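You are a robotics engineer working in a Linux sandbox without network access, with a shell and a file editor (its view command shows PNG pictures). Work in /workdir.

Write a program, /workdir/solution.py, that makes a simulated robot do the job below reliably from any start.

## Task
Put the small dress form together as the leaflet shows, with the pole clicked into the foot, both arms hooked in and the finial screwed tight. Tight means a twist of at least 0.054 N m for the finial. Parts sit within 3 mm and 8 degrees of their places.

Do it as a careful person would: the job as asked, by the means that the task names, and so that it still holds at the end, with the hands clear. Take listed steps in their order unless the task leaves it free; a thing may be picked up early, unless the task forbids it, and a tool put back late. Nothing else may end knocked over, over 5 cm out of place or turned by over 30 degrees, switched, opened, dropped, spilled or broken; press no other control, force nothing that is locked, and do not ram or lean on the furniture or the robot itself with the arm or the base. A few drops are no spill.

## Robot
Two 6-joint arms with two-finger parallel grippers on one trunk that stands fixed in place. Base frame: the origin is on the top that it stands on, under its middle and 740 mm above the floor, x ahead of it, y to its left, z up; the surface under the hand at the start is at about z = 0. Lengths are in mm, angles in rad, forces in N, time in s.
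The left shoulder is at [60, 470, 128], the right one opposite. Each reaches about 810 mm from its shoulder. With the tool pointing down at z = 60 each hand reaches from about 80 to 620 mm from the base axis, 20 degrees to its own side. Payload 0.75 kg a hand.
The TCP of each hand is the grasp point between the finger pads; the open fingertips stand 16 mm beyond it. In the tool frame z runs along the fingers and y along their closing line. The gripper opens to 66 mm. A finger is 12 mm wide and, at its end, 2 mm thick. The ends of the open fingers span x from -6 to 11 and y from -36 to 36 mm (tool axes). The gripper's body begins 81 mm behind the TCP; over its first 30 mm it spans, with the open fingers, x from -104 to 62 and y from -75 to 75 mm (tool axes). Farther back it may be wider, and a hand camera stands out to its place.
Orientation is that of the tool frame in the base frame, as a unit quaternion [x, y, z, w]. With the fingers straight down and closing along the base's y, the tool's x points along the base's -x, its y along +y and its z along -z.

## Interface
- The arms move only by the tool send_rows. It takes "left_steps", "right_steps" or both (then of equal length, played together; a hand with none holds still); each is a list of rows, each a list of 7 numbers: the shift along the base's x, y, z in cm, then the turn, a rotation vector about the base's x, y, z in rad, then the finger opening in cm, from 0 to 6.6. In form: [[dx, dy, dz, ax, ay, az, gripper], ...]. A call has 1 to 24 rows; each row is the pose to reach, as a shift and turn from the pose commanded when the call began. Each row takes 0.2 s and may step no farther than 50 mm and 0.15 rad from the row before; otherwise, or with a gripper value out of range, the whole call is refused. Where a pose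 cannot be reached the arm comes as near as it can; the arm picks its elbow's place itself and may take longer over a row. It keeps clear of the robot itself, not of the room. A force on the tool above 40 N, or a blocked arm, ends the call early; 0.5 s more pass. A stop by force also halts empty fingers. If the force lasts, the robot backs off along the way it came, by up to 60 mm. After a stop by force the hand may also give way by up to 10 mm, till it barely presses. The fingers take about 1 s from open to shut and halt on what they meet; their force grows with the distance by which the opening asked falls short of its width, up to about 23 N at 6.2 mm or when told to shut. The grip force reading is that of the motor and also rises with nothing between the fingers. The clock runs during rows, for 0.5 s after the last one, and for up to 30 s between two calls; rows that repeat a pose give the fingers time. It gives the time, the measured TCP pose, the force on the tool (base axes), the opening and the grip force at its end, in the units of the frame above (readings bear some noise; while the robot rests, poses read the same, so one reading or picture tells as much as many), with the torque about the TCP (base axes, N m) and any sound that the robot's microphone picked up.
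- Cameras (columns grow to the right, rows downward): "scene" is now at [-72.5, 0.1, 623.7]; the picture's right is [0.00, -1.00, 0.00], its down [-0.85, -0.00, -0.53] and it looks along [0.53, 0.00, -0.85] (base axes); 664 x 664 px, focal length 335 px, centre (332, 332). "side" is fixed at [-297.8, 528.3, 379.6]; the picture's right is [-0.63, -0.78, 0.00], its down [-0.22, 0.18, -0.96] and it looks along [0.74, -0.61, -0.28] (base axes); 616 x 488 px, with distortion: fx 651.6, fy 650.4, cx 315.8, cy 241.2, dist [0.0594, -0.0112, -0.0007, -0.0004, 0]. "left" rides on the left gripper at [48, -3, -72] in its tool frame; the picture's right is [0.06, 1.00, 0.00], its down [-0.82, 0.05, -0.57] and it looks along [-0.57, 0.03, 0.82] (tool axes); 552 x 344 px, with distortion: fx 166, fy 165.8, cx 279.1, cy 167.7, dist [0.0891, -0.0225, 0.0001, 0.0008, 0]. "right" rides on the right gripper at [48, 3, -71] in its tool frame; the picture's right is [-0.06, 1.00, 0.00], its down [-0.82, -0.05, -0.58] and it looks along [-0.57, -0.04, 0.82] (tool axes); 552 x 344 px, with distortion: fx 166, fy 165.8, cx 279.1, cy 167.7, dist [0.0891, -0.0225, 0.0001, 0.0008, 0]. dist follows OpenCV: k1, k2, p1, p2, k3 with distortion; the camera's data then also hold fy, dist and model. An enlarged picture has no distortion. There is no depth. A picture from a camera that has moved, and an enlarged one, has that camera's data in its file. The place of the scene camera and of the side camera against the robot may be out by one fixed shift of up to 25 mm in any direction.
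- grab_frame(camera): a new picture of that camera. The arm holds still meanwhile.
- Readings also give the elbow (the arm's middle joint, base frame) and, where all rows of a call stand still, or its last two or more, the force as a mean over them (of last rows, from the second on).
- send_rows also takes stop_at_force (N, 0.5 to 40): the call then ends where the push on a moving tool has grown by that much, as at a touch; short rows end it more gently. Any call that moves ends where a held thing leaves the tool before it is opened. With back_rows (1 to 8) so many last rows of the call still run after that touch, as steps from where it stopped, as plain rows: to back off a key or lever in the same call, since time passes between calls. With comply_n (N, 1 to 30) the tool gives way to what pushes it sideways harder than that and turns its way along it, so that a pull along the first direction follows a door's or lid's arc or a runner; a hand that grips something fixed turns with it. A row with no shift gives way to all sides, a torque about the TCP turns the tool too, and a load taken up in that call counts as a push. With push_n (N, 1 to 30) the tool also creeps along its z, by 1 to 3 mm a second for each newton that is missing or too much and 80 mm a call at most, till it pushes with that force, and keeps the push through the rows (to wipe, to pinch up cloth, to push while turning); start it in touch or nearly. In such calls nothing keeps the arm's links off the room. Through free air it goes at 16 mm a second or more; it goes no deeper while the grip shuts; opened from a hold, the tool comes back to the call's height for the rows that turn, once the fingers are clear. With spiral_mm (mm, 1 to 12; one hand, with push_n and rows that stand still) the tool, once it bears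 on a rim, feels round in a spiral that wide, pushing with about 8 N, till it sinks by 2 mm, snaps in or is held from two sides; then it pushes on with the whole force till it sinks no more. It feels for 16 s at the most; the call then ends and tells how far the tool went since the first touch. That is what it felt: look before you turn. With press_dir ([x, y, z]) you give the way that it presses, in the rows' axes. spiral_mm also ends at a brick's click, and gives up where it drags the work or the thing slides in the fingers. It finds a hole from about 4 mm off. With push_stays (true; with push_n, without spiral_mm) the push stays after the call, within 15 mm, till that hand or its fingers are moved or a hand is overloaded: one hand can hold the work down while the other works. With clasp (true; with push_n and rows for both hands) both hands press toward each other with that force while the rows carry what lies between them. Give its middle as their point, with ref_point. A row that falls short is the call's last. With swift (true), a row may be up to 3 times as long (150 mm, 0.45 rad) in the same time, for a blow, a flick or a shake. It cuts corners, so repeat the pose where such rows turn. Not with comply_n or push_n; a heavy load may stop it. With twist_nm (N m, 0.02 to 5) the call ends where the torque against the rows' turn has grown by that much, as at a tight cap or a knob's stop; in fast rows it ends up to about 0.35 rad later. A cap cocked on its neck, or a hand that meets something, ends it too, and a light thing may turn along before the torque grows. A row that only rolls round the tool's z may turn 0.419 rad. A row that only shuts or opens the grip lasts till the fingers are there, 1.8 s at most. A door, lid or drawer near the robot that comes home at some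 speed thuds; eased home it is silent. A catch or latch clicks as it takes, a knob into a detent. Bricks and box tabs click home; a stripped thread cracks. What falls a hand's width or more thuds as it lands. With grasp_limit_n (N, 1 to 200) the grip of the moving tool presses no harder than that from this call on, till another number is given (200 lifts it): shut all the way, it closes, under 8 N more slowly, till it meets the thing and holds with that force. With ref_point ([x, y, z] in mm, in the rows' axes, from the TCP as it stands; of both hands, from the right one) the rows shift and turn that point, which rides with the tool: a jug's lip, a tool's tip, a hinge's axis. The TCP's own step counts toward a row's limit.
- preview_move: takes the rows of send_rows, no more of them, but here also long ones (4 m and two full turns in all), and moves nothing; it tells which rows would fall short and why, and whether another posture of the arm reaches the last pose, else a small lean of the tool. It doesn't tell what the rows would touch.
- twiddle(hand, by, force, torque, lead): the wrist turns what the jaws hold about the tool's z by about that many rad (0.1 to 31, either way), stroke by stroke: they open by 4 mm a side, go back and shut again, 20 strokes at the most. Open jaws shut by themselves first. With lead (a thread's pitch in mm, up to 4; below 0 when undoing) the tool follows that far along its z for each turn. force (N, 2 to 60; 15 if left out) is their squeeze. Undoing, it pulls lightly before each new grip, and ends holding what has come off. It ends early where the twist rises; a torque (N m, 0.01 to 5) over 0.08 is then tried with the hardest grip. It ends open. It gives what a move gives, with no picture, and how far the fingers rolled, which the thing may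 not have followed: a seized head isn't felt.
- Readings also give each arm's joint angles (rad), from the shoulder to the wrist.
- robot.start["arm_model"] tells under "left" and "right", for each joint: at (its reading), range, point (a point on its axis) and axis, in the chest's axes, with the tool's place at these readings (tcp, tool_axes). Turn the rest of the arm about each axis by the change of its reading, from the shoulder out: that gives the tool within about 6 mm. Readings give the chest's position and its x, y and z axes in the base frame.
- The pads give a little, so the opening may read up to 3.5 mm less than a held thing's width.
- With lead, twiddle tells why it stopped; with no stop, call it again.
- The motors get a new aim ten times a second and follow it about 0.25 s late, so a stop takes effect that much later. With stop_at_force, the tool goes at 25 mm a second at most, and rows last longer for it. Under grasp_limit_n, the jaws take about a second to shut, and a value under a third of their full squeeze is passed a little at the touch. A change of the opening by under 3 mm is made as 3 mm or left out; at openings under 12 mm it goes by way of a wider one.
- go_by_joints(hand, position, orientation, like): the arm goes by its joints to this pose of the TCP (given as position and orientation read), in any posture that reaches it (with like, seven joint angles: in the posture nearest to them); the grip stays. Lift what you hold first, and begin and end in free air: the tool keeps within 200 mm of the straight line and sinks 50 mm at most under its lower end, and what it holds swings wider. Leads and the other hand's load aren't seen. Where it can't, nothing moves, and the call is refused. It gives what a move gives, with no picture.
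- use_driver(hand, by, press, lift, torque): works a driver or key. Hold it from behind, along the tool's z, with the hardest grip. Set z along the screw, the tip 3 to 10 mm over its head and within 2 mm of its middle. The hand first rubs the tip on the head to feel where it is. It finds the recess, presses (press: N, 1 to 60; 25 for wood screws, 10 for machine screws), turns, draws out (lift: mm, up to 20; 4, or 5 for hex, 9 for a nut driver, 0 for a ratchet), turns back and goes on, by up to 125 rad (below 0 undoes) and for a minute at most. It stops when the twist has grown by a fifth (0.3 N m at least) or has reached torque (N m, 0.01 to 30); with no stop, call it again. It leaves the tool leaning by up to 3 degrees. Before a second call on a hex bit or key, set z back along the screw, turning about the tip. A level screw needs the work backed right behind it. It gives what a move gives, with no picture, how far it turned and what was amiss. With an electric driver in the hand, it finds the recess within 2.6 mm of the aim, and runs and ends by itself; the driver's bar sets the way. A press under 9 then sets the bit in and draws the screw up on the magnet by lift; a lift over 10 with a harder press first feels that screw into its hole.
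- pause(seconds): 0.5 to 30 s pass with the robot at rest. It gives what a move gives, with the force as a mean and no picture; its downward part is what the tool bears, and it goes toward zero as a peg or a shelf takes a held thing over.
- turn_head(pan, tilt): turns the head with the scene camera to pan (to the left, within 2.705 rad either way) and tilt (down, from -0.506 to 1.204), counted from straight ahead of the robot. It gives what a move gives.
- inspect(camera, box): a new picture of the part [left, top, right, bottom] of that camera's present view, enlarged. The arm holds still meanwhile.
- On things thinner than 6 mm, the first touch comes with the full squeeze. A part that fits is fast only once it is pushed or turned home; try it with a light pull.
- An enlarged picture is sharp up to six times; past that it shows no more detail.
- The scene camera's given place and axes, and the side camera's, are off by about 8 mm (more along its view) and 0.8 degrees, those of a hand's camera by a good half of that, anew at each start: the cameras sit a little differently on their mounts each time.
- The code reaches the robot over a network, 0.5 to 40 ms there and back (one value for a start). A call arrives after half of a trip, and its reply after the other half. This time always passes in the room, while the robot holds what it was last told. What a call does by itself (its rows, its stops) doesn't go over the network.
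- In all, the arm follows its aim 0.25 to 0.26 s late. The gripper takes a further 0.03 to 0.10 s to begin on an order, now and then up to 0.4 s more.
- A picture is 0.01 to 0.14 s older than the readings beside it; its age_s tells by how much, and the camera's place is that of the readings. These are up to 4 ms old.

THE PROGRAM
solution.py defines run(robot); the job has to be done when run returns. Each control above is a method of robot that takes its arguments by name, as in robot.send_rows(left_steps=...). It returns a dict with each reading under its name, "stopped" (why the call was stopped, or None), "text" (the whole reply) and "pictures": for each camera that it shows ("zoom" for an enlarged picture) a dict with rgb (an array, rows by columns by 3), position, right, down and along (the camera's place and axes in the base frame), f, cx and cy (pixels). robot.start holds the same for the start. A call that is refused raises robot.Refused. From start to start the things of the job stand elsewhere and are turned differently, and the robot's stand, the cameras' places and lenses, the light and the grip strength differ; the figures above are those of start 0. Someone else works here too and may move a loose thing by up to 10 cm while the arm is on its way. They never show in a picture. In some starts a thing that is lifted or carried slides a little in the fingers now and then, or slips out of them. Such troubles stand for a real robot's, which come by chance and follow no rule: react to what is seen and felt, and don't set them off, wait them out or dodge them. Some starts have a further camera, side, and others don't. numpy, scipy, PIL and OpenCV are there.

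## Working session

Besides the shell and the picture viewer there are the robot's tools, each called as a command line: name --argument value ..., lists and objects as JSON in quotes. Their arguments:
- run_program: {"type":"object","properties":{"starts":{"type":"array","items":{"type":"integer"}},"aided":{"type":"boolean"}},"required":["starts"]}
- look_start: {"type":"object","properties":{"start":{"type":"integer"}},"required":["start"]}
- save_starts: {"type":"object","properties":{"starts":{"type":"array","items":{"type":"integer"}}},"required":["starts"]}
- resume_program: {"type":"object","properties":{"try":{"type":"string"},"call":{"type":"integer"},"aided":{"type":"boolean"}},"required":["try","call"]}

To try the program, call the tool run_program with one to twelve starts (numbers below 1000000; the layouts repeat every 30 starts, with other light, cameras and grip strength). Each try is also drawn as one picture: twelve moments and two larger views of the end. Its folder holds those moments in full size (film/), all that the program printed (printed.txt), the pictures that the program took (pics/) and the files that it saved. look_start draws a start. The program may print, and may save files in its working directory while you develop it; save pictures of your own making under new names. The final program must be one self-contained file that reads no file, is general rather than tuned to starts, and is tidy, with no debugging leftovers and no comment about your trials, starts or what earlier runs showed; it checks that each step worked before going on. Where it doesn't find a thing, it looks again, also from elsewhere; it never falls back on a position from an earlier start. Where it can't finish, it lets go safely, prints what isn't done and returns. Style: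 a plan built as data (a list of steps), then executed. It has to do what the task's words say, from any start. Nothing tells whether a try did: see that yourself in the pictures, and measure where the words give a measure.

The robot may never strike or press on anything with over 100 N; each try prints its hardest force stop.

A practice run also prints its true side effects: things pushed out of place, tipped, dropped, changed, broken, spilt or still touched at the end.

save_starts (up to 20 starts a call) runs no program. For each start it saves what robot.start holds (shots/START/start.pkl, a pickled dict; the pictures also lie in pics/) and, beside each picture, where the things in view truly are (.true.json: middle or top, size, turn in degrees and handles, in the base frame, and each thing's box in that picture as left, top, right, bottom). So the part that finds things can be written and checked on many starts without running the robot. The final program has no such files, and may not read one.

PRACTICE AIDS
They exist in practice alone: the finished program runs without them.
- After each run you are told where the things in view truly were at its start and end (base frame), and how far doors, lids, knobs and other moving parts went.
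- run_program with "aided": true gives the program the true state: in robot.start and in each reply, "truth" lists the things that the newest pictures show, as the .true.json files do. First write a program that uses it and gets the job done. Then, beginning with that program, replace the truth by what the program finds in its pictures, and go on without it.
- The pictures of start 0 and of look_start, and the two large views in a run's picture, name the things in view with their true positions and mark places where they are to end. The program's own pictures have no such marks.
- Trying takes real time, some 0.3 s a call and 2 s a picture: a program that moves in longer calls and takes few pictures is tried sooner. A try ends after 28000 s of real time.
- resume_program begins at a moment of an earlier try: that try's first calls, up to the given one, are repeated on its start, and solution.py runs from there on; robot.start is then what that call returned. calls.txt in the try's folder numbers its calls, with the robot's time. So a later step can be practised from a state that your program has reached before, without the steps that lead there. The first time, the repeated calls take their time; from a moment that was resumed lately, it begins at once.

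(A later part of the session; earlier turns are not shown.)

```bash
cd /workdir; cat src/h_rig* src/i_find*
```

```text
# ---------------------------------------------------------------- moving and looking

HAND_ZOOM = (0.25, 0.0, 0.75, 0.5)


class Rig:
    """The robot: moves that make up for the play of the joints, and pictures placed in the world."""

    def __init__(self, robot):
        self.robot = robot
        self.arms = [Arm(side, robot.start) for side in ("left", "right")]
        self.plain = {name: robot.start["pictures"][name] for name in ("scene", "left", "right")}
        self.scene_camera, self.heard = None, ""

    def other(self, arm):
        return self.arms[1 - self.arms.index(arm)]

    def hear(self, reply):
        self.heard += str(reply.get("heard") or "")
        if reply.get("heard"): log("HEARD", reply["heard"])  # DEV
        return reply

    def note(self, reply):
        self.hear(reply)
        for arm in self.arms:
            arm.update(reply)

    def send(self, arm, aims, **options):
        """Plays tool poses (as the motors read them), one a row; tells why the robot stopped, if it did."""
        aims = [step for before, aim in zip([arm.aim] + aims, aims) for step in straight(before, aim, 45, 0.1)]
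        for first in range(0, len(aims), 24):
            batch = aims[first:first + 24]
            rows = [[*(gap(aim, arm.aim) / (10, 10, 10, 1, 1, 1)).tolist(), float(arm.grip) / 10] for aim in batch]
            reply = self.robot.send_rows(**{arm.side + "_steps": rows}, **options)
            self.note(reply)
            arm.aim = batch[-1]
            stopped = reply["stopped"] or next((name for name in reply if "out of reach" in name), None)
            if stopped:
                log("STOPPED", arm.side, stopped, arm.force, reply.get("heard"))  # DEV
                self.anchor(arm)
                return stopped
        return None

    def drive(self, arm, path, learn=True, **options):
        """Follows joint readings, each joint led by the drag of its friction in the way that it goes."""
        aims, trailing = [], arm.joints
        for joints in path:
            trailing = np.clip(trailing, joints - 0.002, joints + 0.002)
            way = (joints - trailing) / 0.002
            aims.append(arm.chain(joints + arm.droop(joints) + arm.sag + way * DRAG)[0])
        stopped = self.send(arm, aims, **options)
        if learn and not stopped:
            arm.sag = np.clip(arm.sag + 0.4 * (np.abs(way) > 0.7) * (path[-1] - arm.joints), -0.015, 0.015)
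        return stopped

    def follow(self, arm, corners):
        path = paced(corners, 0.045 if arm.load else 0.06)
        arm.sag = arm.sag * np.exp(-travel(corners[0], corners[-1]))
        ease = [path[-1] + share * (path[-2] - path[-1]) for share in (0.4, 0.1)]
        stopped = self.drive(arm, [*path[1:-1], *ease, path[-1]])
        if stopped:
            raise Trouble(f"the {arm.side} arm was stopped on its way: {stopped}")

    def glide(self, arm, tool, step=6.0, **options):
        """Takes the tool straight to a world pose, so many mm a row."""
        return self.drive(arm, [arm.readings_for(p) for p in straight(arm.tool(), tool, step)], **options)

    def settle(self, arm, tool, within=0.7, tries=5, point=(0, 0, 0), heed=(1, 1, 1)):
        """Works the tool to a nearby world pose; gives the mm that a point of it is still off, weighed by heed."""
        for attempt in range(tries + 1):
            miss = norm((apply(tool, point) - apply(arm.tool(), point)) * heed)
            if attempt == tries or (miss < within and norm(gap(tool, arm.tool())[3:]) < within * DEG):
                return miss
            self.drive(arm, [arm.readings_for(tool)])

    def anchor(self, arm):
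        """Makes the present pose the commanded one, from which rows count."""
        aim = arm.chain(arm.joints + arm.droop(arm.joints))[0]
        turn = Rotation.from_matrix(aim[:3, :3]).as_quat()
        try:
            self.note(self.robot.go_by_joints(hand=arm.side, position=aim[:3, 3].tolist(), orientation=turn.tolist()))
        except self.robot.Refused:
            log("anchor refused")  # DEV
            aim = arm.read
        arm.aim, arm.sag = aim, np.zeros(6)

    def press(self, arm, force, **options):
        """Pushes straight down with a force, giving way to the sides; anchor has to follow."""
        rows = [[0.0] * 6 + [float(arm.grip) / 10]] * 12
        reply = self.robot.send_rows(**{arm.side + "_steps": rows}, push_n=force, press_dir=[0, 0, -1], **options)
        self.note(reply)
        log("press", force, options, reply["stopped"], reply.get("heard"), arm.force, arm.tool()[:3, 3])  # DEV
        return reply["stopped"]

    def jaws(self, arm, opening, **options):
        arm.grip = float(np.clip(opening, 0, OPEN))
        self.send(arm, [arm.aim] * 2, **options)
        return arm.opening

    def picture(self, camera, part=None):
        """A new picture; part is the box to enlarge, in shares of the width and height."""
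        if part is None:
            self.plain[camera] = self.hear(self.robot.grab_frame(camera=camera))["pictures"][camera]
            return self.plain[camera]
        height, width = self.plain[camera]["rgb"].shape[:2]
        corners = np.multiply(part, (width, height, width, height))
        return self.hear(self.robot.inspect(camera=camera, box=corners.tolist()))["pictures"]["zoom"]

    def part_round(self, name, camera, points, least):
        """The box of a camera's picture that holds the points and is no smaller than least."""
        plain = self.plain[name]
        local = apply(inv(camera), points)
        pixels = plain["f"] * local[:, :2] / np.maximum(local[:, 2:], 20) + (plain["cx"], plain["cy"])
        shares = np.clip(pixels / plain["rgb"].shape[1::-1], 0, 1)
        half = max(least, np.ptp(shares, axis=0).max()) / 2
        middle = np.clip((shares.min(0) + shares.max(0)) / 2, half, 1 - half)
        return np.r_[middle - half, middle + half]

    def scene_view(self, points=None):
        part = None if points is None else self.part_round("scene", self.scene_camera, points, 1 / 6)
        return View(self.picture("scene", part), self.scene_camera)

    def hand_view(self, arm, points=None):
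        camera = arm.camera(arm.joints)
        part = HAND_ZOOM if points is None else self.part_round(arm.side, camera, points, 1 / 6)
        return View(self.picture(arm.side, part), camera)

    def find_board(self):
        """The scene camera's pose over the board."""
        given = read_camera(self.picture("scene"))
        whole = View(self.plain["scene"], given)
        rough = shifted(given, board_shift(whole, np.arange(-500, 201, 10.0)))
        patches = [[(x, y, BOARD_TOP) for x in (-170, 150) for y in ys] for ys in ((-340, -40), (40, 340), (-300, 300))]
        views = [View(self.picture("scene", self.part_round("scene", rough, patch, 0)), rough) for patch in patches]
        found = []
        for view in views:
            view.camera = rough
            whole.camera = seek_grid(view, line_image(view)[0], 3 * DEG)
            if whole.camera is not None:
                guess = shifted(whole.camera, board_shift(whole, GRID_STEP * np.arange(-1, 2)))
                found.append(track_grid(views, guess, spread(10, 1)))
        if not found or max(f[2] for f in found) < 200:
            raise Trouble("the grid of the board is not to be seen")
        return max(found, key=lambda f: f[2])[0]

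    def place_robot(self):
        """Finds roughly where the robot stands in the world."""
        self.scene_camera = self.find_board()
        for arm in self.arms:
            arm.first_base = pose((self.scene_camera[:3, 3] - self.plain["scene"]["position"]) * (1, 1, 0))

    def follow_board(self):
        """Takes in a shift of the board against the robot; tells whether there was one."""
        change = self.find_board() @ inv(self.scene_camera)
        change = upright((*change[:2, 3], 0), yaw_of(change))
        log("board", gap(change, np.eye(4)) / spread(1, 1))  # DEV
        if norm(change[:3, 3]) + 200 * abs(yaw_of(change)) < 1.5:
            return False
        self.scene_camera = change @ self.scene_camera
        for arm in self.arms:
            arm.first_base = change @ arm.first_base
            arm.sightings = [(joints, change @ camera, whiten) for joints, camera, whiten in arm.sightings]
        return True

    def sight_grid(self, arm, landmarks, view=None):
        """Finds the hand camera's pose from the grid and lets the arm learn its errors from it."""
        view = view or self.hand_view(arm)
        joints, expected = arm.joints, arm.camera(arm.joints)
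        doubt = arm.doubt(joints) + spread(0.7, 0.15)
        guess, views = expected, [view]
        if doubt[:3].max() > 2.5 or doubt[3:].max() > 0.6 * DEG:
            guess = seek_grid(view, line_image(view)[0], min(3 * doubt[3:].max(), 10 * DEG) + DEG)
            if guess is None:
                return False
            views.append(View(self.picture(arm.side), guess))
            hand = hand_hulls(guess @ inv(arm.mount()), arm.opening)
            reach = min(np.ceil(3 * doubt[:2].max() / 10), 7)
            guess = shifted(guess, outline_shift(views[1], landmarks, hand, 10 * np.arange(-reach, reach + 1)))
        camera, information, count, share = track_grid(views, guess, 2 * doubt, (6, 4, 3, 2, 1.5))
        believed = count > 60 and share > 0.5 and np.all(np.abs(gap(camera, expected)) < 4.5 * doubt)
        if believed:
            arm.learn(joints, camera, information)
        view.camera = arm.camera(joints)
        return believed
# ---------------------------------------------------------------- finding the parts

MAP_X, MAP_Y, MAP_STEP = (-440, 200), (-470, 470), 2.0
BINS = 8


def floor_under(points):
    return BOARD_TOP * over_board(points)


def rested(part, place, way=EZ):
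    """The pose moved along a way till the part just lies on the board or the table."""
    for _ in range(2):
        points = apply(place, part.skin)
        place = shifted(place, way / way[2] * (floor_under(points) - points[:, 2]).max())
    return place


def tint_of(colours, board):
    red, green, blue = np.moveaxis(colours - board, -1, 0)
    return np.stack([(red + green + blue) / 3, red - green, green - blue], -1)


def map_points(z):
    x, y = np.meshgrid(np.arange(*MAP_X, MAP_STEP), np.arange(*MAP_Y, MAP_STEP), indexing="ij")
    return np.stack([x, y, np.full_like(x, z)], -1)


def odd_spots(views, hulls):
    """Middles and half widths of patches that differ from the board and the table and that no hull hides."""
    points = map_points(BOARD_TOP)
    top, seen = np.zeros(points.shape, np.float32), np.zeros(points.shape[:2], bool)
    for view in views:
        here = view.sees(points)
        top[here], seen = sample(view.log, view.project(points))[here], seen | here
    hidden, eye = np.zeros(seen.shape, np.uint8), views[0].camera[:3, 3]
    for hull in hulls:
        shade = eye + (hull.corners - eye) * (eye[2] - BOARD_TOP) / np.maximum(eye[2] - hull.corners[:, 2:], 100)
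        outline = cv2.convexHull(((shade[:, 1::-1] - points[0, 0, 1::-1]) / MAP_STEP).astype(np.int32))
        cv2.fillConvexPoly(hidden, outline, 1)
    seen &= cv2.dilate(hidden, np.ones((5, 5), np.uint8)) == 0
    coarse, odd = np.clip((top - 2.5) * 80, 0, 255), seen.copy()
    for ground, near in ((over_board(points), over_board(points, 10)), (~over_board(points), ~over_board(points, -10))):
        filled = np.where((ground & seen)[..., None], coarse, np.median(coarse[ground & seen], 0))
        odd &= ~near | (norm((coarse - cv2.medianBlur(filled.astype(np.uint8), 111)) / 80) > 0.27)
    solid = cv2.morphologyEx(odd.astype(np.uint8), cv2.MORPH_OPEN, np.ones((3, 3), np.uint8))
    solid = cv2.morphologyEx(solid, cv2.MORPH_CLOSE, np.ones((5, 5), np.uint8))
    depth = cv2.distanceTransform(np.pad(solid, 1), cv2.DIST_L2, 5)[1:-1, 1:-1] * MAP_STEP
    sharp = norm(cv2.morphologyEx(top, cv2.MORPH_GRADIENT, np.ones((3, 3), np.uint8))) > 0.35
    sharp &= seen & (over_board(points, -6) | ~over_board(points, 10))
    spots = []
    while depth.max() > 4.5:
        at = np.unravel_index(np.argmax(depth), depth.shape)
        away = norm(points - points[at])
        if np.sum(sharp[away < depth[at] + 12]) > 12:
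            spots.append((points[at], float(depth[at])))
        depth[away < max(25, 1.5 * depth[at])] = 0
    return spots


def edge_maps(view):
    """For each of a few directions, how clear an edge of that direction lies at or beside each pixel."""
    down, right = np.gradient(view.log, axis=(0, 1))
    maps = []
    for angle in np.arange(BINS) * np.pi / BINS:
        across = norm(np.cos(angle) * right + np.sin(angle) * down)
        along = norm(np.cos(angle) * down - np.sin(angle) * right)
        clear = np.clip((across - 1.5 * along) / 0.08, 0, 1).astype(np.float32)
        maps.append(cv2.GaussianBlur(cv2.dilate(clear, np.ones((3, 3), np.uint8)), (0, 0), 1.0))
    return np.array(maps)


def slide_over(view, maps, shape, place, blockers, reach):
    """Slides a shape's edges over the picture; gives the best match and the pose, on the same level, that has it."""
    index, points, tangents, _ = seen_pieces(shape, place, view, blockers)
    if len(index) < 12:
        return 0.0, place
    some = slice(None, None, 1 + len(index) // 120)
    pixels, _, normals = view.frame(points[some], tangents[some])
    bins = np.round(np.arctan2(normals[:, 1], normals[:, 0]) / np.pi * BINS).astype(int) % BINS
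    wide = int(reach * view.f / view.depth(points).mean() / 2)
    ticks = 2 * np.arange(-wide, wide + 1)
    columns, rows = (np.clip(np.round(pixels[:, k, None]).astype(int) + ticks, 0, view.size[k] - 1) for k in (0, 1))
    weights = shape.pieces[index[some], 16]
    scores = np.tensordot(weights, maps[bins[:, None, None], rows[:, :, None], columns[:, None, :]], 1) / weights.sum()
    row, column = np.unravel_index(np.argmax(scores), scores.shape)
    middle = points.mean(0)
    moved = view.on_level(view.project(middle) + (ticks[column], ticks[row]), middle[2])
    return scores.max(), shifted(place, moved - middle)


def tips_at(spot, reach):
    """The turns by which a thing near a spot may lie tipped over the rim of the board."""
    ways = [way for way in (EX, -EX, EY, -EY) if over_board(spot - reach * way) and not over_board(spot + reach * way)]
    return [np.zeros(3)] + [np.cross(EZ, way) * angle * DEG for way in ways for angle in (11, 22, 33)]


def hunch(view, maps, part, spot, rest, tip, blockers):
    """The best match of a part that lies in a given way somewhere near a spot."""
    period = 2 * np.pi / (part.fold if abs(rest[2, 2]) > 0.5 else min(part.fold, 1))
    size = norm(np.ptp(part.skin, axis=0)[:2] if abs(rest[2, 2]) > 0.5 else np.ptp(part.skin, axis=0))
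    guesses = []
    for yaw in np.arange(0, period - 1e-6, np.clip(7 / size, 2 * DEG, 15 * DEG)):
        place = pose(spot, rot(tip) @ rot(EZ * yaw)) @ rest @ pose(-part.middle)
        place = rested(part, place, unit(view.camera[:3, 3] - spot))
        guesses.append(slide_over(view, maps, part.shape, place, blockers, 18 + size / 5))
    return max(guesses, key=lambda guess: guess[0])


def fit_lying(part, guess, view, blockers, tilt):
    """Fits a part that lies on the floor, leaning from the guess by about tilt degrees."""
    way, sigma = unit(view.camera[:3, 3] - guess[:3, 3]), spread([4, 4, 0.3 + tilt / 4], [tilt, tilt, 8])
    for reaches in (REACHES[:-2], REACHES[-3:]):
        fit = fit_shapes([(part.shape, rested(part, guess, way), sigma)], [view], blockers, reaches)[0]
        guess = fit.place
    fit.share = min(fit.share, fit.count / (1 + 0.45 * len(seen_pieces(part.shape, guess, view, ())[0])))
    return fit


def verify(part, guess, album, blockers, tipped):
    """Fits a guess in an enlarged picture."""
    view = album.showing(apply(guess, part.skin))
    tilt = 6 if tipped else 3 if part.name == "padded arm" else 0.3
    yaws = (0, np.pi / 2) if part.name == "neck block" else (0,)
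    return max((fit_lying(part, guess @ upright((0, 0, 0), yaw), view, blockers, tilt) for yaw in yaws),
               key=lambda fit: fit.share)


def shows_tint(part, place, view, board, blockers):
    points = seen_pieces(part.shape, place, view, blockers)[1]
    if part.tint is None or len(points) < 5:
        return True
    inner = np.array([(hull.low + hull.high) / 2 for hull in part.hulls(place)])
    inner = inner[np.argmin(norm(points[:, None] - inner), 1)]
    tint = tint_of(np.median(sample(view.log, view.project(0.7 * points + 0.3 * inner)), 0), board)
    return min(TINTS, key=lambda name: norm((tint - TINTS[name]) * (0.4, 1, 1))) == part.tint
```

```bash
cd /workdir; cat src/j_bench* src/k_plan*
```

```text
# ---------------------------------------------------------------- what is where

def board_colour(views):
    points = np.array([(x, y, BOARD_TOP) for x in range(-150, 100, 10) for y in range(-330, 330, 10)])
    return np.median(np.vstack([sample(view.log, view.project(points[view.sees(points)])) for view in views]), 0)


def find_cloth(view):
    """Hulls round the red cloth that may lie beside the board."""
    table = np.array([(x, y, 30.0) for x in range(-300, 400, 8) for y in range(-700, 700, 8) if abs(y) > 330])
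    tint = tint_of(sample(view.log, view.project(table)), board_colour([view]))
    red = table[view.sees(table) & (tint[:, 1] > 0.3) & (tint[:, 2] < 0.05)]
    margin = box((-20, 20), (-12, 12), (-30, 45)).corners
    patches = [red[side * red[:, 1] > 0] for side in (1, -1)]
    return [Hull(np.vstack([patch + corner for corner in margin])) for patch in patches if len(patch) > 40]


class Album:
    """Enlarged pictures from a camera that stands still; a new one is taken only where none shows the points."""

    def __init__(self, look, margin):
        self.look, self.margin, self.views = look, margin, []

    def showing(self, points):
        for view in self.views:
            if view.sees(points, 25).all():
                return view
        self.views.append(self.look(np.vstack([points - self.margin, points + self.margin])))
        return self.views[-1]


class Bench:
    """The parts and the other things on the table, as last seen."""

    def __init__(self, rig):
        self.rig, self.parts, self.fixed = rig, kit(), []

    def furnish(self):
        """Notes what stands about: holder, leaflet, the robot's own mast and feet, and the cloth."""
        leaflet = Hull([(x, y, z) for x, z in ((153, 0), (355, 0), (355, 277), (240, 277)) for y in (-214, 214)])
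        mast = Hull(np.vstack([ring(0, 56, 56, 8), ring(80, 56, 56, 8), ring(714, 45, 45, 8) - 162 * EX]))
        feet = [cylinder(arm.shoulder, *size) for arm in self.rig.arms for size in ((108, 0, 22), (72, 0, 75))]
        self.fixed = [box((-14, 14), (-14, 14), (0, 28)).at(HOLDER), leaflet]
        self.fixed += [hull.at(self.rig.arms[0].first_base) for hull in [mast] + feet]
        self.fixed += find_cloth(self.rig.scene_view())

    def placed(self):
        return [part for part in self.parts.values() if part.place is not None]

    def missing(self):
        return [part for part in self.parts.values() if part.place is None]

    def hulls(self, without=(), arms=()):
        return (self.fixed + [hull for part in self.placed() if part not in without for hull in part.hulls()]
                + [hull for arm in arms for hull in arm_hulls(arm, arm.joints, arm.opening)])

    def blockers(self, *parts):
        return self.hulls(parts, self.rig.arms)

    def form(self):
        return [part for part in self.placed() if part.fitted]

    def move(self, part, place):
        """Notes a new pose; the parts that are fitted together shift as one."""
        shift = (apply(place, part.middle) - part.centre()) * (1, 1, 0)
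        for other in self.form() if part.fitted else ():
            other.place = shifted(other.place, shift)
        part.place = place

    def rise(self, part):
        """By how much a part has to be raised to hang free of everything."""
        hulls = self.hulls([part])
        others = np.vstack([apply(other.place, other.skin) for other in self.placed() if other is not part])
        for height in range(0, 400, 5):
            place = shifted(part.place, height * EZ)
            points = apply(place, part.skin)
            pairs = [(hull, points) for hull in hulls] + [(hull, others) for hull in part.hulls(place)]
            if (points[:, 2] - floor_under(points)).min() > 4 and all(h.distance(p).min() > 4 for h, p in pairs):
                break
        return height

    def open_spots(self, part):
        """Points over the board, and how far each lies from all things but one part."""
        spots = np.array(list(product(range(-140, 100, 35), range(-280, 281, 40), [BOARD_TOP + 15])), float)
        return spots, np.min([hull.distance(spots + EZ * up) for hull in self.hulls([part]) for up in (0, 80)], 0)

    def follow_form(self):
        """Fits the foot and all that is on it as one body, near where it was or, failing that, farther off."""
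        foot, form, shape = self.parts["foot"], self.form(), Shape()
        for part in form:
            if part.name != "padded arm":
                part.place = upright((*foot.place[:2, 3], part.place[2, 3]), yaw_of(part.place))
            shape.add(part.shape, inv(foot.place) @ part.place)
        corners, blockers = np.vstack([hull.corners for hull in shape.hulls]), self.blockers(*form)
        for reach, turn in ((0, 8), (120, 180)):
            margin = np.array([reach + 15, reach + 15, 0])
            view = self.rig.scene_view(np.vstack([apply(foot.place, corners) + way * margin for way in (1, -1)]))
            maps, ticks = edge_maps(view), np.arange(-reach, reach + 1, 40)
            guesses = [slide_over(view, maps, shape, nudge(foot.place, np.r_[x, y, 0, 0, 0, yaw * DEG]), blockers, 25)
                       for x in ticks for y in ticks for yaw in sorted(range(-turn, turn + 1, 2 + turn // 10), key=abs)]
            fits = [fit_shapes([(shape, guess, spread([4, 4, 0.1], [0.1, 0.1, 6]))], [view], blockers, REACHES[:4])[0]
                    for _, guess in sorted(guesses, key=lambda guess: -guess[0])[:2 + reach // 10]]
            fit = max(fits, key=lambda fit: fit.share - 0.02 * norm(gap(fit.place, foot.place)[3:]))
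            log("form", reach, fit.share, gap(fit.place, foot.place) / spread(1, 1))  # DEV
            if fit.share > 0.5:
                carried = upright((*fit.place[:2, 3], BOARD_TOP), yaw_of(fit.place)) @ inv(foot.place)
                for part in form:
                    part.place = carried @ part.place
                return
        raise Trouble("the foot is not to be seen")

    def find_standing_pole(self):
        """Looks for the pole in its holder and in the foot; in both it may lean."""
        pole, foot, leans = self.parts["pole"], self.parts["foot"], np.arange(-4, 4.1, 0.5) * DEG
        for stand in [HOLDER] + ([foot.place @ pose(SOCKET_FLOOR * EZ)] if foot.fitted else []):
            view = self.rig.scene_view(apply(stand, pole.skin))
            maps, blockers = edge_maps(view), self.blockers(pole)
            guesses = [slide_over(view, maps, pole.shape, nudge(stand, np.r_[0, 0, 0, a, b, 0]), blockers, 2)
                       for a in leans for b in leans[::2]]
            body = (pole.shape, max(guesses, key=lambda guess: guess[0])[1], pole.doubt([0.7, 0.7, 0.3], 2))
            fit = fit_shapes([body], [view], blockers, REACHES[1:])[0]
            log("standing pole", fit.share, gap(fit.place, stand) / spread(1, 1))  # DEV
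            if fit.share > 0.55:
                pole.place, pole.fitted = fit.place, stand is not HOLDER
                return

    def strays(self, parts):
        """Those of the parts that the head does not see where they were."""
        wide, close = Album(self.rig.scene_view, np.array([110, 110, 0])), Album(self.rig.scene_view, 12)

        def there(part, album):
            view, blockers = album.showing(apply(part.place, part.skin)), self.blockers(part)
            body = (part.shape, part.place, part.doubt([1, 1, 0.2], 1))
            return (len(seen_pieces(part.shape, part.place, view, blockers)[0]) < 20
                    or fit_shapes([body], [view], blockers, REACHES[1:])[0].share > 0.55)

        return [part for part in parts if not there(part, wide) and not there(part, close)]

    def search(self, look):
        """Looks over the whole table for the parts that have no place; look gives a view of some points."""
        if self.parts["pole"].place is None:
            self.find_standing_pole()
        if not self.missing():
            return
        views = [look(np.array([(x, y, 0) for x in xs for y in ys])) for xs in ((MAP_X[0], -110), (-130, MAP_X[1]))
                 for ys in ((MAP_Y[0], 10), (-10, MAP_Y[1]))]
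        maps, board, album = [edge_maps(view) for view in views], board_colour(views), Album(look, 12)
        for round_ in range(4):
            missing = [part for part in self.missing() if round_ or part.name == "foot"]
            tipped, unusual = round_ > 1, round_ > 2
            blockers, found = self.blockers(), []
            for spot, size in odd_spots(views, blockers) if missing else ():
                k = np.argmin([np.abs(view.project(spot) - view.size / 2).max() for view in views])
                guesses = []
                for part in {part.name: part for part in missing}.values():
                    if size < 0.2 * np.ptp(part.skin, axis=0)[:2].min() and not unusual:
                        continue
                    for rest, tip in product(part.rests[:None if unusual else part.usual], tips_at(spot, 45 * tipped)):
                        score, place = hunch(views[k], maps[k], part, spot, rest, tip, blockers)
                        if score > 0.3 and shows_tint(part, place, views[k], board, blockers):
                            guesses.append((score, part, place))
                for score, part, place in guesses:
                    if score > (0.6 if tipped else 0.75) * max(guess[0] for guess in guesses):
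                        found.append((verify(part, place, album, blockers, tipped), part.name))
            for fit, name in sorted(found, key=lambda f: -f[0].share * f[0].count ** 0.1):
                part = next((p for p in missing if p.name == name and p.place is None), None)
                if part and fit.share > (0.65 if unusual else 0.7) and fit.count > 18 and self.vacant(part, fit.place):
                    log("found", round_, name, fit.share, apply(fit.place, part.middle), lean_of(fit.place) / DEG)  # DEV
                    part.place = fit.place

    def vacant(self, part, place):
        points = apply(place, part.skin)
        return all(np.mean(hull.distance(points) < 2) < 0.15 for hull in self.hulls())
# ---------------------------------------------------------------- choosing grips

STANDOFF = 50.0


def opening_for(width):
    return min(OPEN, width + 12)


class Stop:
    """A pose of a part that a hand comes to along its fingers, and that the part enters or leaves straight up."""

    def __init__(self, place, rise, kind):
        self.place, self.rise, self.kind = place, rise, kind

    def empty_way(self, grips, count):
        tools = (self.place @ grips)[..., None, :, :]
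        return tools @ np.array([pose(-EZ * back) for back in np.linspace(STANDOFF, 0, count)])

    def loaded_way(self, grips, count):
        tools = (self.place @ grips)[..., None, :, :]
        return np.array([pose(EZ * height) for height in np.linspace(0, self.rise, count)]) @ tools


class Leg:
    """One carry: an arm takes a part with a grip and brings it to a stop."""

    def __init__(self, arm, grip, width, stop):
        self.arm, self.grip, self.width, self.stop = arm, grip, width, stop

    def slipped(self):
        """Whether the part sits in the fingers much otherwise than was planned."""
        miss = gap(inv(self.arm.held), self.grip)
        return norm(miss[:3]) > 5 or norm(miss[3:]) > 8 * DEG


def strain(arm, tools):
    """How awkward each run of tool poses is for an arm; infinite where it cannot follow them."""
    joints = arm.readings_for(tools)
    freedom = arm.freedom(joints).min(-1)
    smooth = np.abs(np.diff(joints, axis=-2)).max((-1, -2)) < 0.9
    return np.where(smooth & (freedom > 0.08), 4 * np.maximum(0, 0.55 - freedom), np.inf)


def poor_sight(tools, eye):
    """Hands see a joint best from the side and with their camera beneath; they should not hide it from the eye."""
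    lean = np.arccos(np.clip(-tools[..., 2, 2], -1, 1))
    in_line = np.sum(tools[..., :3, 2] * unit(tools[..., :3, 3] - eye), -1)
    return 1.5 * (tools[..., 2, 0] > 0) + ((lean - 48 * DEG) / (20 * DEG)) ** 2 + 8 * np.maximum(0, in_line - 0.6)


class Planner:
    """Finds how a part gets from where it is to a goal: directly, by way of the board, or from hand to hand."""

    def __init__(self, bench, part, goals, hold=None):
        self.bench, self.part, self.goals, self.arms = bench, part, goals, bench.rig.arms
        self.grips, self.widths, self.costs = grips_at(*(hold or (part.contacts, part.pads)))
        self.hulls, self.rooms, self.fits = bench.hulls([part]), {}, {}
        self.start, self.holding = (Stop(part.place, part.lift, "lying"),), None
        for arm in self.arms:
            if arm.load is part:
                self.start, self.holding = (), [(0.0, arm, len(self.grips), ())]
                self.fits[len(self.grips)] = True
                self.grips = np.concatenate([self.grips, [inv(arm.held)]])
                self.widths, self.costs = np.r_[self.widths, arm.opening + 1.5], np.r_[self.costs, 0]
        for grip in part.tried:
            self.costs = self.costs + 6 * (np.abs(self.grips[:, :3, 2] - grip[:3, 2]).max(1) < 0.2)

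    def effort(self, arm, stop, index):
        """The cost of each of these grips at a stop, obstacles aside."""
        grips = self.grips[index]
        tools = np.concatenate([stop.empty_way(grips, 2), stop.loaded_way(grips, 3)[:, 1:]], 1)
        cost = strain(arm, tools)
        if stop.kind == "goal":
            return cost + self.costs[index] / 2 + poor_sight(tools[:, 1], self.bench.rig.scene_camera[:3, 3])
        return np.where(tools[:, 1, 2, 2] < -0.45, cost + self.costs[index] / 2, np.inf)

    def suits(self, k):
        """Whether the hand can come to a grip and close without fouling the part itself."""
        if k not in self.fits:
            hulls, width = self.part.shape.hulls, self.widths[k]
            way = Stop(np.eye(4), 0, "air").empty_way(self.grips[k], 6)
            self.fits[k] = (Space(None, hulls, width + 4, floor=False).hand_room(way[-1], 2).min() > 0
                            and Space(None, hulls, opening_for(width), floor=False).hand_room(way, 2).min() > 1
                            and min(hull.at(way[-1]).distance(self.part.skin).min() for hull in PALM) > 6)
        return self.fits[k]

    def tightness(self, arm, stop, k):
        """The cost of the obstacles near a grip at a stop; infinite where the arm would touch them."""
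        if (arm, stop, k) not in self.rooms:
            grip, width, room = self.grips[k], self.widths[k], -1
            ways = ((opening_for(width), stop.empty_way(grip, 1 + 4)[::-1]),
                    (width, stop.loaded_way(grip, 2 + int(stop.rise / 20))))
            if Space(arm, self.hulls, ways[0][0]).hand_room(ways[0][1][0], 1)[0] > 0.5 and self.suits(k):
                room = min(Space(arm, self.hulls, opening).clearance(arm.readings_for(way), 8).min()
                           for opening, way in ways)
            self.rooms[arm, stop, k] = 5 / (room + 0.5) if room > 0.5 else np.inf
        return self.rooms[arm, stop, k]

    def ranked(self, stop_lists, among=None, wanted=8):
        """The best (cost, arm, grip, stops) that work at all stops of one of the lists."""
        options = []
        for arm, stops in product(self.arms, stop_lists):
            index = range(len(self.grips)) if among is None else {k for _, a, k, _ in among if a is arm}
            index, cost = np.array(sorted(index), int), np.zeros(len(index))
            for stop in stops:
                if len(index):
                    cost = cost + self.effort(arm, stop, index)
                    index, cost = index[np.isfinite(cost)], cost[np.isfinite(cost)]
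            options += [(c, arm, k, stops) for c, k in zip(cost, index)]
        best = []
        for cost, arm, k, stops in sorted(options, key=lambda option: option[0])[:2500]:
            if len(best) >= wanted and cost > best[wanted // 8][0] - 0.6 * len(stops):
                break
            for stop in stops:
                cost += self.tightness(arm, stop, k) if np.isfinite(cost) else 0
            if np.isfinite(cost):
                best = sorted(best + [(cost, arm, k, stops)], key=lambda option: option[0])
        return best

    def leg(self, option):
        _, arm, k, stops = option
        return Leg(arm, self.grips[k], self.widths[k], stops[-1])

    def hands_apart(self, giver, taker):
        """The room between two hands while one comes to its grip and the other leaves its own."""
        least = 12.0
        for still, moving in ((giver, taker), (taker, giver)):
            hulls = hand_hulls(self.grips[still], self.widths[still])
            way = Stop(np.eye(4), 0, "air").empty_way(self.grips[moving], 4)
            space = Space(None, hulls, opening_for(self.widths[moving]), floor=False)
            least = min(least, space.hand_room(way, least).min()) if least > 4 else least
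        return least

    def meeting(self, giver, taker):
        """The cost and the stop of the best place in the air for one hand to pass the part to the other."""
        turns = Rotation.random(1200, random_state=1).as_matrix()
        spots = apply(self.arms[0].first_base, list(product((190, 260), (-150, 0, 150), (250, 330))))
        places = np.array([pose(spot, turn) for spot in spots for turn in turns]) @ pose(-self.part.middle)
        sight = unit(places[:, :3, 3] - self.bench.rig.scene_camera[:3, 3])
        cost, ways = 0, []
        for _, arm, k, _ in (giver, taker):
            ways.append(places[:, None] @ Stop(np.eye(4), 0, "air").empty_way(self.grips[k], 3))
            joints = arm.readings_for(ways[-1][:, -1])
            cost = cost + strain(arm, ways[-1]) + 0.1 * norm(joints[:, [3, 5]])
            cost = cost + 2 * np.maximum(0, np.sum(ways[-1][:, -1, :3, 2] * sight, 1))
        for n in np.argsort(cost)[:40]:
            room = 20.0 if np.isfinite(cost[n]) else 0
            for (_, arm, k, _), way, (_, other, j, _), beside in zip((giver, taker), ways, (taker, giver), ways[::-1]):
                if room > 15:
                    links = arm_hulls(other, other.readings_for(beside[n, -1]), self.widths[j])[-2:]
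                    space = Space(arm, self.hulls + links, OPEN, apply(inv(self.grips[k]), self.part.skin))
                    room = space.clearance(arm.readings_for(way[n]), room).min()
            if room > 15:
                return cost[n], Stop(places[n], 0, "air")
        return np.inf, None

    def by_hand(self, givers, takers):
        pairs = sorted(((g, t) for g in givers for t in takers if g[1] is not t[1]), key=lambda p: p[0][0] + p[1][0])
        pairs = [(g, t) for g, t in pairs if self.grips[g[2], :3, 2] @ self.grips[t[2], :3, 2] < 0.3]
        rated = []
        for giver, taker in pairs[::1 + len(pairs) // 600]:
            room = self.hands_apart(giver[2], taker[2])
            if room > 4:
                rated.append((giver[0] + taker[0] + 12 / room, giver, taker))
        plans = []
        for cost, giver, taker in sorted(rated, key=lambda r: r[0])[:24:3]:
            more, stop = self.meeting(giver, taker) if len(plans) < 3 else (np.inf, None)
            if stop:
                plans.append((cost + more, [self.leg((*giver[:3], [stop])), self.leg(taker)]))
        return plans

    def free_stops(self):
        """Places on the board, clear of other things, where the part could lie as it does now or as it should."""
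        part, stops = self.part, []
        now = np.argmin([norm(rest[2, :3] - part.place[2, :3]) for rest in part.rests])
        spots, room = self.bench.open_spots(part)
        for rest in (part.rests[k] @ pose(-part.middle) for k in {now, 0}):
            reach = norm(apply(rest, part.skin)[:, :2]).max()
            free = spots[(room > reach + 22) & over_board(spots, -reach - 4)]
            stops += [Stop(rested(part, upright(spot, yaw) @ rest), 45.0, "lying")
                      for spot in free[::1 + len(free) // 24] for yaw in np.arange(8) * np.pi / 4]
        return stops

    def by_board(self, givers, takers, stops):
        plans = []
        onward = self.ranked([(stop, goal) for stop in stops for goal in self.goals], takers, 200)
        for stop in list({option[3][0]: None for option in onward})[:12]:
            first = self.ranked([(*self.start, stop)], givers)
            if first:
                plans.append((first[0][0] + next(o[0] for o in onward if o[3][0] is stop), [self.leg(first[0])]))
        return plans

    def legs(self):
        """The carries that come next; where they end on the board, the part has to be planned for anew."""
        direct = self.ranked([(*self.start, goal) for goal in self.goals], self.holding)
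        plans = [(option[0] - 3, [self.leg(option)]) for option in direct[:1]]
        if not plans or plans[0][0] > 4:
            givers = self.holding or self.ranked([self.start], wanted=120)
            takers = self.ranked([(goal,) for goal in self.goals], wanted=120)
            stops = self.free_stops()
            plans += self.by_board(givers, takers, stops) + self.by_hand(givers, takers)
            if not plans:
                middle = apply(self.arms[0].first_base, (250, 0, 0))
                stops = sorted(stops, key=lambda stop: norm(apply(stop.place, self.part.middle) - middle))[:32]
                plans = [(o[0], [self.leg(o)]) for o in self.ranked([(*self.start, s) for s in stops], givers)]
        self.cost = min([p[0] for p in plans] + [99])  # DEV
        return min(plans, key=lambda plan: plan[0])[1] if plans else []
```

```bash
cd /workdir; cat src/l_work*
```

```text
# ---------------------------------------------------------------- basic skills

STANCES = list(product(np.arange(0, 360, 15) * DEG, np.array([20, 45, 60, 75]) * DEG, np.arange(4) * np.pi / 2))


class Worker:
    """Getting ready, getting about, and taking and letting go of parts."""

    def __init__(self, robot):
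        self.rig = Rig(robot)
        self.bench = Bench(self.rig)
        self.parts, self.arms = self.bench.parts, self.rig.arms
        self.homes = {arm: arm.readings_for(aimed((230, arm.sign * 400, 330), 0, 0)) for arm in self.arms}

    def holder(self, part):
        return next((arm for arm in self.arms if arm.load is part), None)

    def space(self, arm):
        load = apply(arm.held, arm.load.skin) if arm.load else None
        opening = arm.opening if arm.load else max(arm.opening, arm.grip)
        return Space(arm, self.bench.hulls([arm.load], [self.rig.other(arm)]), opening, load)

    def go(self, arm, joints, margin=18):
        self.rig.follow(arm, self.space(arm).route(arm.joints, joints, margin))

    def parked(self, arm):
        return travel(arm.joints, self.homes[arm]) < 0.1

    def park(self, *arms):
        """Takes those of the arms that hold nothing out of the way."""
        for arm in arms:
            if not arm.load and not self.parked(arm):
                self.go(arm, self.homes[arm])

    def clear_view(self):
        """Takes both hands up and out of the way, and finds the board."""
        for arm in self.arms:
            if not self.parked(arm):
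                self.rig.follow(arm, [arm.joints, arm.joints - 0.25 * np.eye(6)[1], self.homes[arm]])
            self.rig.anchor(arm)
        self.rig.note(self.rig.robot.turn_head(pan=0.0, tilt=1.0))
        self.rig.place_robot()
        self.bench.furnish()

    def find_parts(self):
        self.bench.search(self.rig.scene_view)
        if len(self.bench.placed()) < 4:
            raise Trouble("the parts are not to be seen")

    def calibrate(self, side):
        """Shows the hand camera the grid from postures that differ as much as they can."""
        arm = next(arm for arm in self.arms if arm.side == side)
        spots = [(x, arm.sign * y, BOARD_TOP) for x in (-90, -20, 50) for y in (60, 150, 240)]
        stances = list(product(np.arange(0, 360, 45) * DEG, (0, 35 * DEG), (0, 60 * DEG, -60 * DEG)))
        joints = arm.readings_for(np.array([backed(aimed(spot, *stance), 175) for spot in spots for stance in stances]))
        joints = joints[(arm.freedom(joints) > 0.3) & (np.abs(joints[:, [3, 5]]).max(1) < 2)]
        joints = joints[self.space(arm).clearance(joints, 45) >= 45]
        tried = []
        while len(arm.sightings) < 7 and len(tried) < 12:
            if arm.sightings and tried:
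                score = np.min([norm((joints - done) * (2, 2, 2, 1, 1.5, 0.6)) for done in tried], 0)
            else:
                tool = arm.world(joints)[0]
                score = -100 * tool[:, 2, 2] - norm(tool[:, :2, 3] - (-40, arm.sign * 150))
                score -= sum((200 * (travel(joints, done) < 0.3) for done in tried), 0)
            tried.append(joints[np.argmax(score)])
            self.go(arm, tried[-1], 40 if len(arm.sightings) < 3 else 25)
            self.rig.sight_grid(arm, self.bench.placed())
        log("calibrated", side, len(arm.sightings), len(tried), arm.errors[:6] / DEG)  # DEV
        self.park(arm)
        if len(arm.sightings) < 4:
            raise Trouble(f"the {side} hand camera does not find the grid")

    def review(self):
        """With empty hands out of the way, checks that all things are where they were, or finds them anew."""
        self.park(*self.arms)
        if self.bench.form():
            self.bench.follow_form()
        strays = self.bench.strays([p for p in self.bench.placed() if not p.fitted and not self.holder(p)])
        for part in strays:
            log("STRAY", part.name)  # DEV
            part.place = None
        if strays:
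            self.bench.search(self.rig.scene_view)

    def look_for(self, part):
        """Finds a part that has no place: with the head, then with each hand from several sides."""
        if part.place is None:
            self.bench.search(self.rig.scene_view)
        base = self.arms[0].first_base
        for spot, arm in product(((120, 60), (380, 100), (250, 300)), self.arms):
            if part.place is None and not arm.load:
                target = apply(base, (spot[0], arm.sign * spot[1], 0))
                tools = [aimed(target, way * DEG, lean * DEG) @ pose((0, 0, -300), inv(arm.mount())[:3, :3])
                         for way in range(0, 360, 20) for lean in (0, 15, 30)]
                joints = arm.readings_for(np.array(tools))
                rating = np.minimum(arm.freedom(joints), 0.6) * (self.space(arm).clearance(joints) > 25)
                if rating.max() > 0.1:
                    self.go(arm, joints[np.argmax(rating)])
                    self.rig.sight_grid(arm, self.bench.placed())
                    self.bench.search(lambda points: self.rig.hand_view(arm, points))
                    self.park(arm)
        if part.place is None:
            raise Trouble(f"the {part.name} is not to be found")

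    def posts(self, watcher, near, things, tools):
        """Postures in which a hand sees what the head cannot, how far off things are, each with its worth."""
        other, head, target = self.rig.other(watcher), self.rig.scene_camera[:3, 3], near.mean(0)
        offsets = [pose(-watcher.mount()[:3, 3] - far * rot(-EY * angle * DEG) @ EZ)
                   for angle in (0, 25) for far in (170, 240, 310)]
        posts = watcher.readings_for(np.array([aimed(target, *stance) @ way for stance in STANCES for way in offsets]))
        posts = posts[(watcher.freedom(posts) > 0.3) & (np.abs(posts[:, [3, 5]]).max(1) < 2.4)]
        busy = [hull for tool in tools for hull in arm_hulls(other, other.readings_for(tool), OPEN)]
        posts = posts[Space(watcher, self.bench.hulls([], [other]) + busy, OPEN).clearance(posts) > 25]
        view = View(self.rig.plain[watcher.side], None)
        blockers = [self.bench.hulls([thing], [other]) for thing in things]
        for joints in posts[::1 + len(posts) // 150]:
            own, view.camera = arm_hulls(watcher, joints, OPEN), watcher.camera(joints)
            worth = float(not any(hull.hides(head, near, 0).any() for hull in own))
            for thing, hulls in zip(things, blockers):
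                points, tangents = seen_pieces(thing.shape, thing.place, view, hulls + own)[1:3]
                slopes = view.slopes(points, view.frame(points, tangents)[2]) @ unit(target - head)
                worth *= np.abs(slopes[np.all((points >= near.min(0)) & (points <= near.max(0)), 1)]).sum()
            yield worth, watcher, joints

    def watch(self, near, things, tools=()):
        """Posts an empty hand to watch things near some points, clear of these tool poses of the other; gives it."""
        posts = [post for arm in self.arms if not arm.load for post in self.posts(arm, near, things, tools)]
        worth, watcher, joints = max(posts, key=lambda post: post[0], default=(0, None, None))
        log("watch", len(posts), worth)  # DEV
        if not worth:
            return None
        watcher.grip = OPEN
        self.go(watcher, joints, 25)
        return watcher

    def views(self, arm, points, scene=True, more=()):
        """Enlarged pictures of points from a hand, the head and a watching hand, and how far each may be off.

        The watching hand also takes more sets of points.
        """
        other = self.rig.other(arm)
        views = [(self.rig.hand_view(arm, points), 1.6)] + [(self.rig.scene_view(points), 0.3) for _ in range(scene)]
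        if not other.load and not self.parked(other):
            views += [(self.rig.hand_view(other, some), 2.5) for some in (points, *more)]
        return zip(*views)

    def spot(self, arm, part, scene):
        """Fits a part that the hand is about to take; gives its pose as that hand sees it."""
        giver = self.holder(part)
        points = apply(part.place, part.skin)
        views, slack = self.views(arm, np.vstack([points - 8, points + 8]), scene)
        sigma = part.doubt(2, 3) if giver else part.doubt([2, 2, 1], (2, 2, 4))
        sigma = sigma if scene else part.doubt([1, 1, 0.3], 1)
        blockers = self.bench.blockers(part)
        fit = fit_shapes([(part.shape, part.place, sigma)], views, blockers, slack=slack)[0]
        log("spot", part.name, round(fit.share, 2), gap(fit.place, part.place) / spread(1, 1), fit.shifts[0])  # DEV
        show(views, [(part, fit)], blockers)  # DEV
        if fit.share < 0.45:
            raise Trouble(f"the {part.name} is not where it was")
        part.place = fit.place
        if giver:
            giver.held = inv(giver.tool()) @ part.place
        return shifted(fit.place, fit.shifts[0])

    def reach_for(self, arm, part, grip, width):
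        """Brings the open hand round a part; gives the part's pose as that hand sees it."""
        rig = self.rig
        arm.grip = opening_for(width)
        self.go(arm, arm.readings_for(backed(part.place @ grip, STANDOFF)))
        tool = self.spot(arm, part, True) @ grip
        rig.settle(arm, backed(tool, STANDOFF), 2.0, 2)
        rig.glide(arm, backed(tool, 22))
        rig.settle(arm, backed(tool, 22), 1.5, 3)
        rig.glide(arm, tool, 4)
        seen = self.spot(arm, part, part.name == "pole")
        rig.settle(arm, seen @ grip, 1.2, 4)
        return seen

    def take(self, part, leg):
        """Takes a part from where it lies or from the other hand."""
        arm, giver = leg.arm, self.holder(part)
        seen = self.reach_for(arm, part, leg.grip, leg.width)
        opening = self.rig.jaws(arm, 0, grasp_limit_n=200)
        log("take", part.name, "opening", opening, leg.width)  # DEV
        if not 0.75 * leg.width - 3 < opening < leg.width + 4:
            part.tried.append(leg.grip)
            raise Trouble(f"the fingers did not get the {part.name}")
        held = inv(arm.tool()) @ seen
        if part.name == "pole":
            centre, closing = apply(held, leg.grip[:3, 3]), held[:3, :3] @ leg.grip[:3, 1]
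            held = pose(centre, rot(np.cross(closing, EY))) @ pose(-centre) @ held
        arm.load, arm.held = part, shifted(held, -EY * apply(held, leg.grip[:3, 3])[1])
        if giver:
            self.let_go(giver)
            self.park(giver)
        self.lift(arm, 0 if giver else part.lift)
        self.park(self.rig.other(arm))

    def lift(self, arm, rise):
        """Raises the load till it is seen to hang free. The hand that holds the pole sees neither end of it."""
        part = arm.load
        for _ in range(3):
            if rise and self.rig.glide(arm, shifted(arm.tool(), rise * EZ), 5):
                raise Trouble(f"the {part.name} did not come up")
            if part.name == "pole" and arm.opening > 2:
                self.watch(apply(part.place, part.skin), [part], [shifted(arm.tool(), 100 * EZ)])
            self.regard(arm)
            if not self.bench.rise(part):
                return
            rise = self.bench.rise(part) + part.lift / 2
        raise Trouble(f"the {part.name} does not come free")

    def regard(self, arm, joint=None, near=None, wide=True):
        """Measures how the hand holds its load and, near some points, where the base of a joint stands."""
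        part, tool, base = arm.load, arm.tool(), joint and joint.base
        if arm.opening < 2:
            raise Trouble(f"the {part.name} has slipped out of the fingers")
        whole = np.vstack([apply(part.place, part.skin) + margin for margin in (-8, 8)])
        long = joint and np.ptp(whole[:, 2]) > 100
        views, slack = self.views(arm, near if joint else whole, more=[whole] if long else [])
        blockers = self.bench.blockers(part, base)

        def fitted(slip, reaches):
            bodies = [(part.shape, nudge(tool, slip) @ arm.held, part.doubt(2.5, 3))]
            bodies += [(base.shape, joint.origin, base.doubt([1, 1, 0.1], (0.1, 0.1, 2)))] if base else []
            return fit_shapes(bodies, views, blockers, reaches, slack)

        fits = fitted(np.zeros(6), REACHES[0 if wide else 1:])
        for swings, slides, doubtful in (((0,), part.slides, 1.1 * wide), ((-6, -3, 3, 6), (0,), 0.85 * wide),
                                         (range(-24, 25, 4), part.slides[::-2], 0.6)):
            if fits[0].share < doubtful:
                slips = [np.r_[slide * EZ, swing * DEG * tool[:3, 1]] for swing in swings for slide in slides]
                best = max((fitted(slip, REACHES) for slip in slips), key=lambda some: some[0].evidence)
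                fits = best if best[0].evidence > fits[0].evidence + 8 + 0.05 * fits[0].count else fits
        for thing, fit in zip((part, base), fits):  # DEV
            log("regard", thing.name, round(fit.share, 2), gap(fit.place, thing.place) / spread(1, 1), fit.shifts[0], fit.shifts[2:3])  # DEV
        show(views, list(zip((part, base), fits)), blockers)  # DEV
        if fits[0].share < 0.5:
            raise Trouble(f"the {part.name} is not in the hand as it was")
        part.place, arm.held = fits[0].place, inv(tool) @ fits[0].place
        if base:
            if fits[1].share < 0.4:
                raise Trouble(f"the {base.name} is not where it was")
            self.bench.move(base, fits[1].place)
            if norm(gap(base.place, joint.origin) / spread(2, 2)) > 1:
                joint.origin = base.place

    def let_go(self, arm):
        arm.load = None
        self.rig.jaws(arm, opening_for(arm.opening) if arm.grip == 0 else arm.grip)
        self.rig.glide(arm, backed(arm.tool(), STANDOFF), 5)

    def sink(self, arm, place, goal, step, lag, steer=0.0):
        """Lowers the load in steps to a height over a pose, or till it lags too far; gives the height it has then.

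        Steer is the share of the sideways error that each step makes up for.
        """
        height = reached = arm.load.place[2, 3] - place[2, 3]
        bias = np.zeros(6)
        while reached > goal and reached - height < lag:
            height = max(height - step, min(height - 3, goal - 5))
            aim = nudge(place, bias + np.r_[height * EZ, 0, 0, 0]) @ inv(arm.held)
            stopped = self.rig.glide(arm, aim, 4, learn=False)
            miss = gap(place, arm.load.place)
            bias, reached = bias + steer * miss * (1, 1, 0, 1, 1, 1), -miss[2]
            if stopped:
                break
        log("sink", round(height), -miss / spread(1, 1) if "miss" in locals() else "", arm.force)  # DEV
        return reached

    def ease(self, arm):
        """Takes the pressure off the load."""
        self.rig.drive(arm, [arm.joints], learn=False)

    def put_down(self, leg):
        arm, place, part = leg.arm, leg.stop.place, leg.arm.load
        self.go(arm, arm.readings_for(shifted(place, 35 * EZ) @ inv(arm.held)))
        self.regard(arm)
        self.rig.settle(arm, shifted(place, 15 * EZ) @ inv(arm.held), 1.5, 3)
        self.sink(arm, place, 0.5, 6, 7)
        self.ease(arm)
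        self.let_go(arm)
        self.spot(arm, part, True)

    def fetch(self, part, goals):
        """Gets a part into a hand in a way that suits one of the goals; gives the last leg."""
        for _ in range(5):
            legs = Planner(self.bench, part, goals).legs()
            log("plan", part.name, [(l.arm.side, l.stop.kind, int(l.width), (l.stop.place @ l.grip)[:3, 2].round(2).tolist()) for l in legs])  # DEV
            if not legs:
                if self.holder(part):
                    self.set_aside(self.holder(part))
                raise Trouble(f"no grip brings the {part.name} to its place")
            for leg in legs:
                self.park(self.rig.other(leg.arm))
                if leg.arm.load is not part:
                    self.take(part, leg)
                if leg.stop.kind == "lying":
                    self.put_down(leg)
                elif leg.slipped():
                    break
                elif leg.stop.kind == "air":
                    self.go(leg.arm, leg.arm.readings_for(leg.stop.place @ inv(leg.arm.held)))
                else:
                    return leg
        raise Trouble(f"the {part.name} could not be brought into a good grip")

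    def withdraw(self, arm):
        """After a mishap, takes a hand out from among things: straight up with a load, else back along its fingers."""
        if arm.load and self.rig.jaws(arm, 0) < 2:
            arm.load.place = None
            arm.load = None
        if arm.load:
            try:
                self.lift(arm, self.bench.rise(arm.load) + 12)
            except Trouble as trouble:
                print(trouble)
                self.set_aside(arm)
        elif arm.grip == 0 or self.space(arm).clearance(arm.joints)[0] < 10:
            self.let_go(arm)

    def set_aside(self, arm):
        """Lowers the load as it hangs till it touches, on the nearest free place if it is free, and lets it go."""
        part = arm.load
        if arm.opening > 2 and not self.bench.rise(part):
            spots, room = self.bench.open_spots(part)
            away = norm(spots - part.centre())
            for spot in spots[np.argsort(away / 10 - np.minimum(room, 90))][:40]:
                place = rested(part, shifted(part.place, spot - part.centre()))
                tools = np.array([shifted(place, height * EZ) @ inv(arm.held) for height in (50, 25, 5)])
                if np.isfinite(strain(arm, tools)) and self.space(arm).clearance(arm.readings_for(tools)).min() > 0:
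                    self.go(arm, arm.readings_for(tools[0]))
                    self.sink(arm, place, -15, 6, 9)
                    self.ease(arm)
                    break
        self.let_go(arm)
        part.place = None

    def recover(self):
        for arm in sorted(self.arms, key=lambda arm: arm.load is not None):
            if not self.parked(arm):
                self.withdraw(arm)
        self.park(*self.arms)
        if self.rig.scene_camera is not None and all(map(self.parked, self.arms)) and self.rig.follow_board():
            self.bench.furnish()
```

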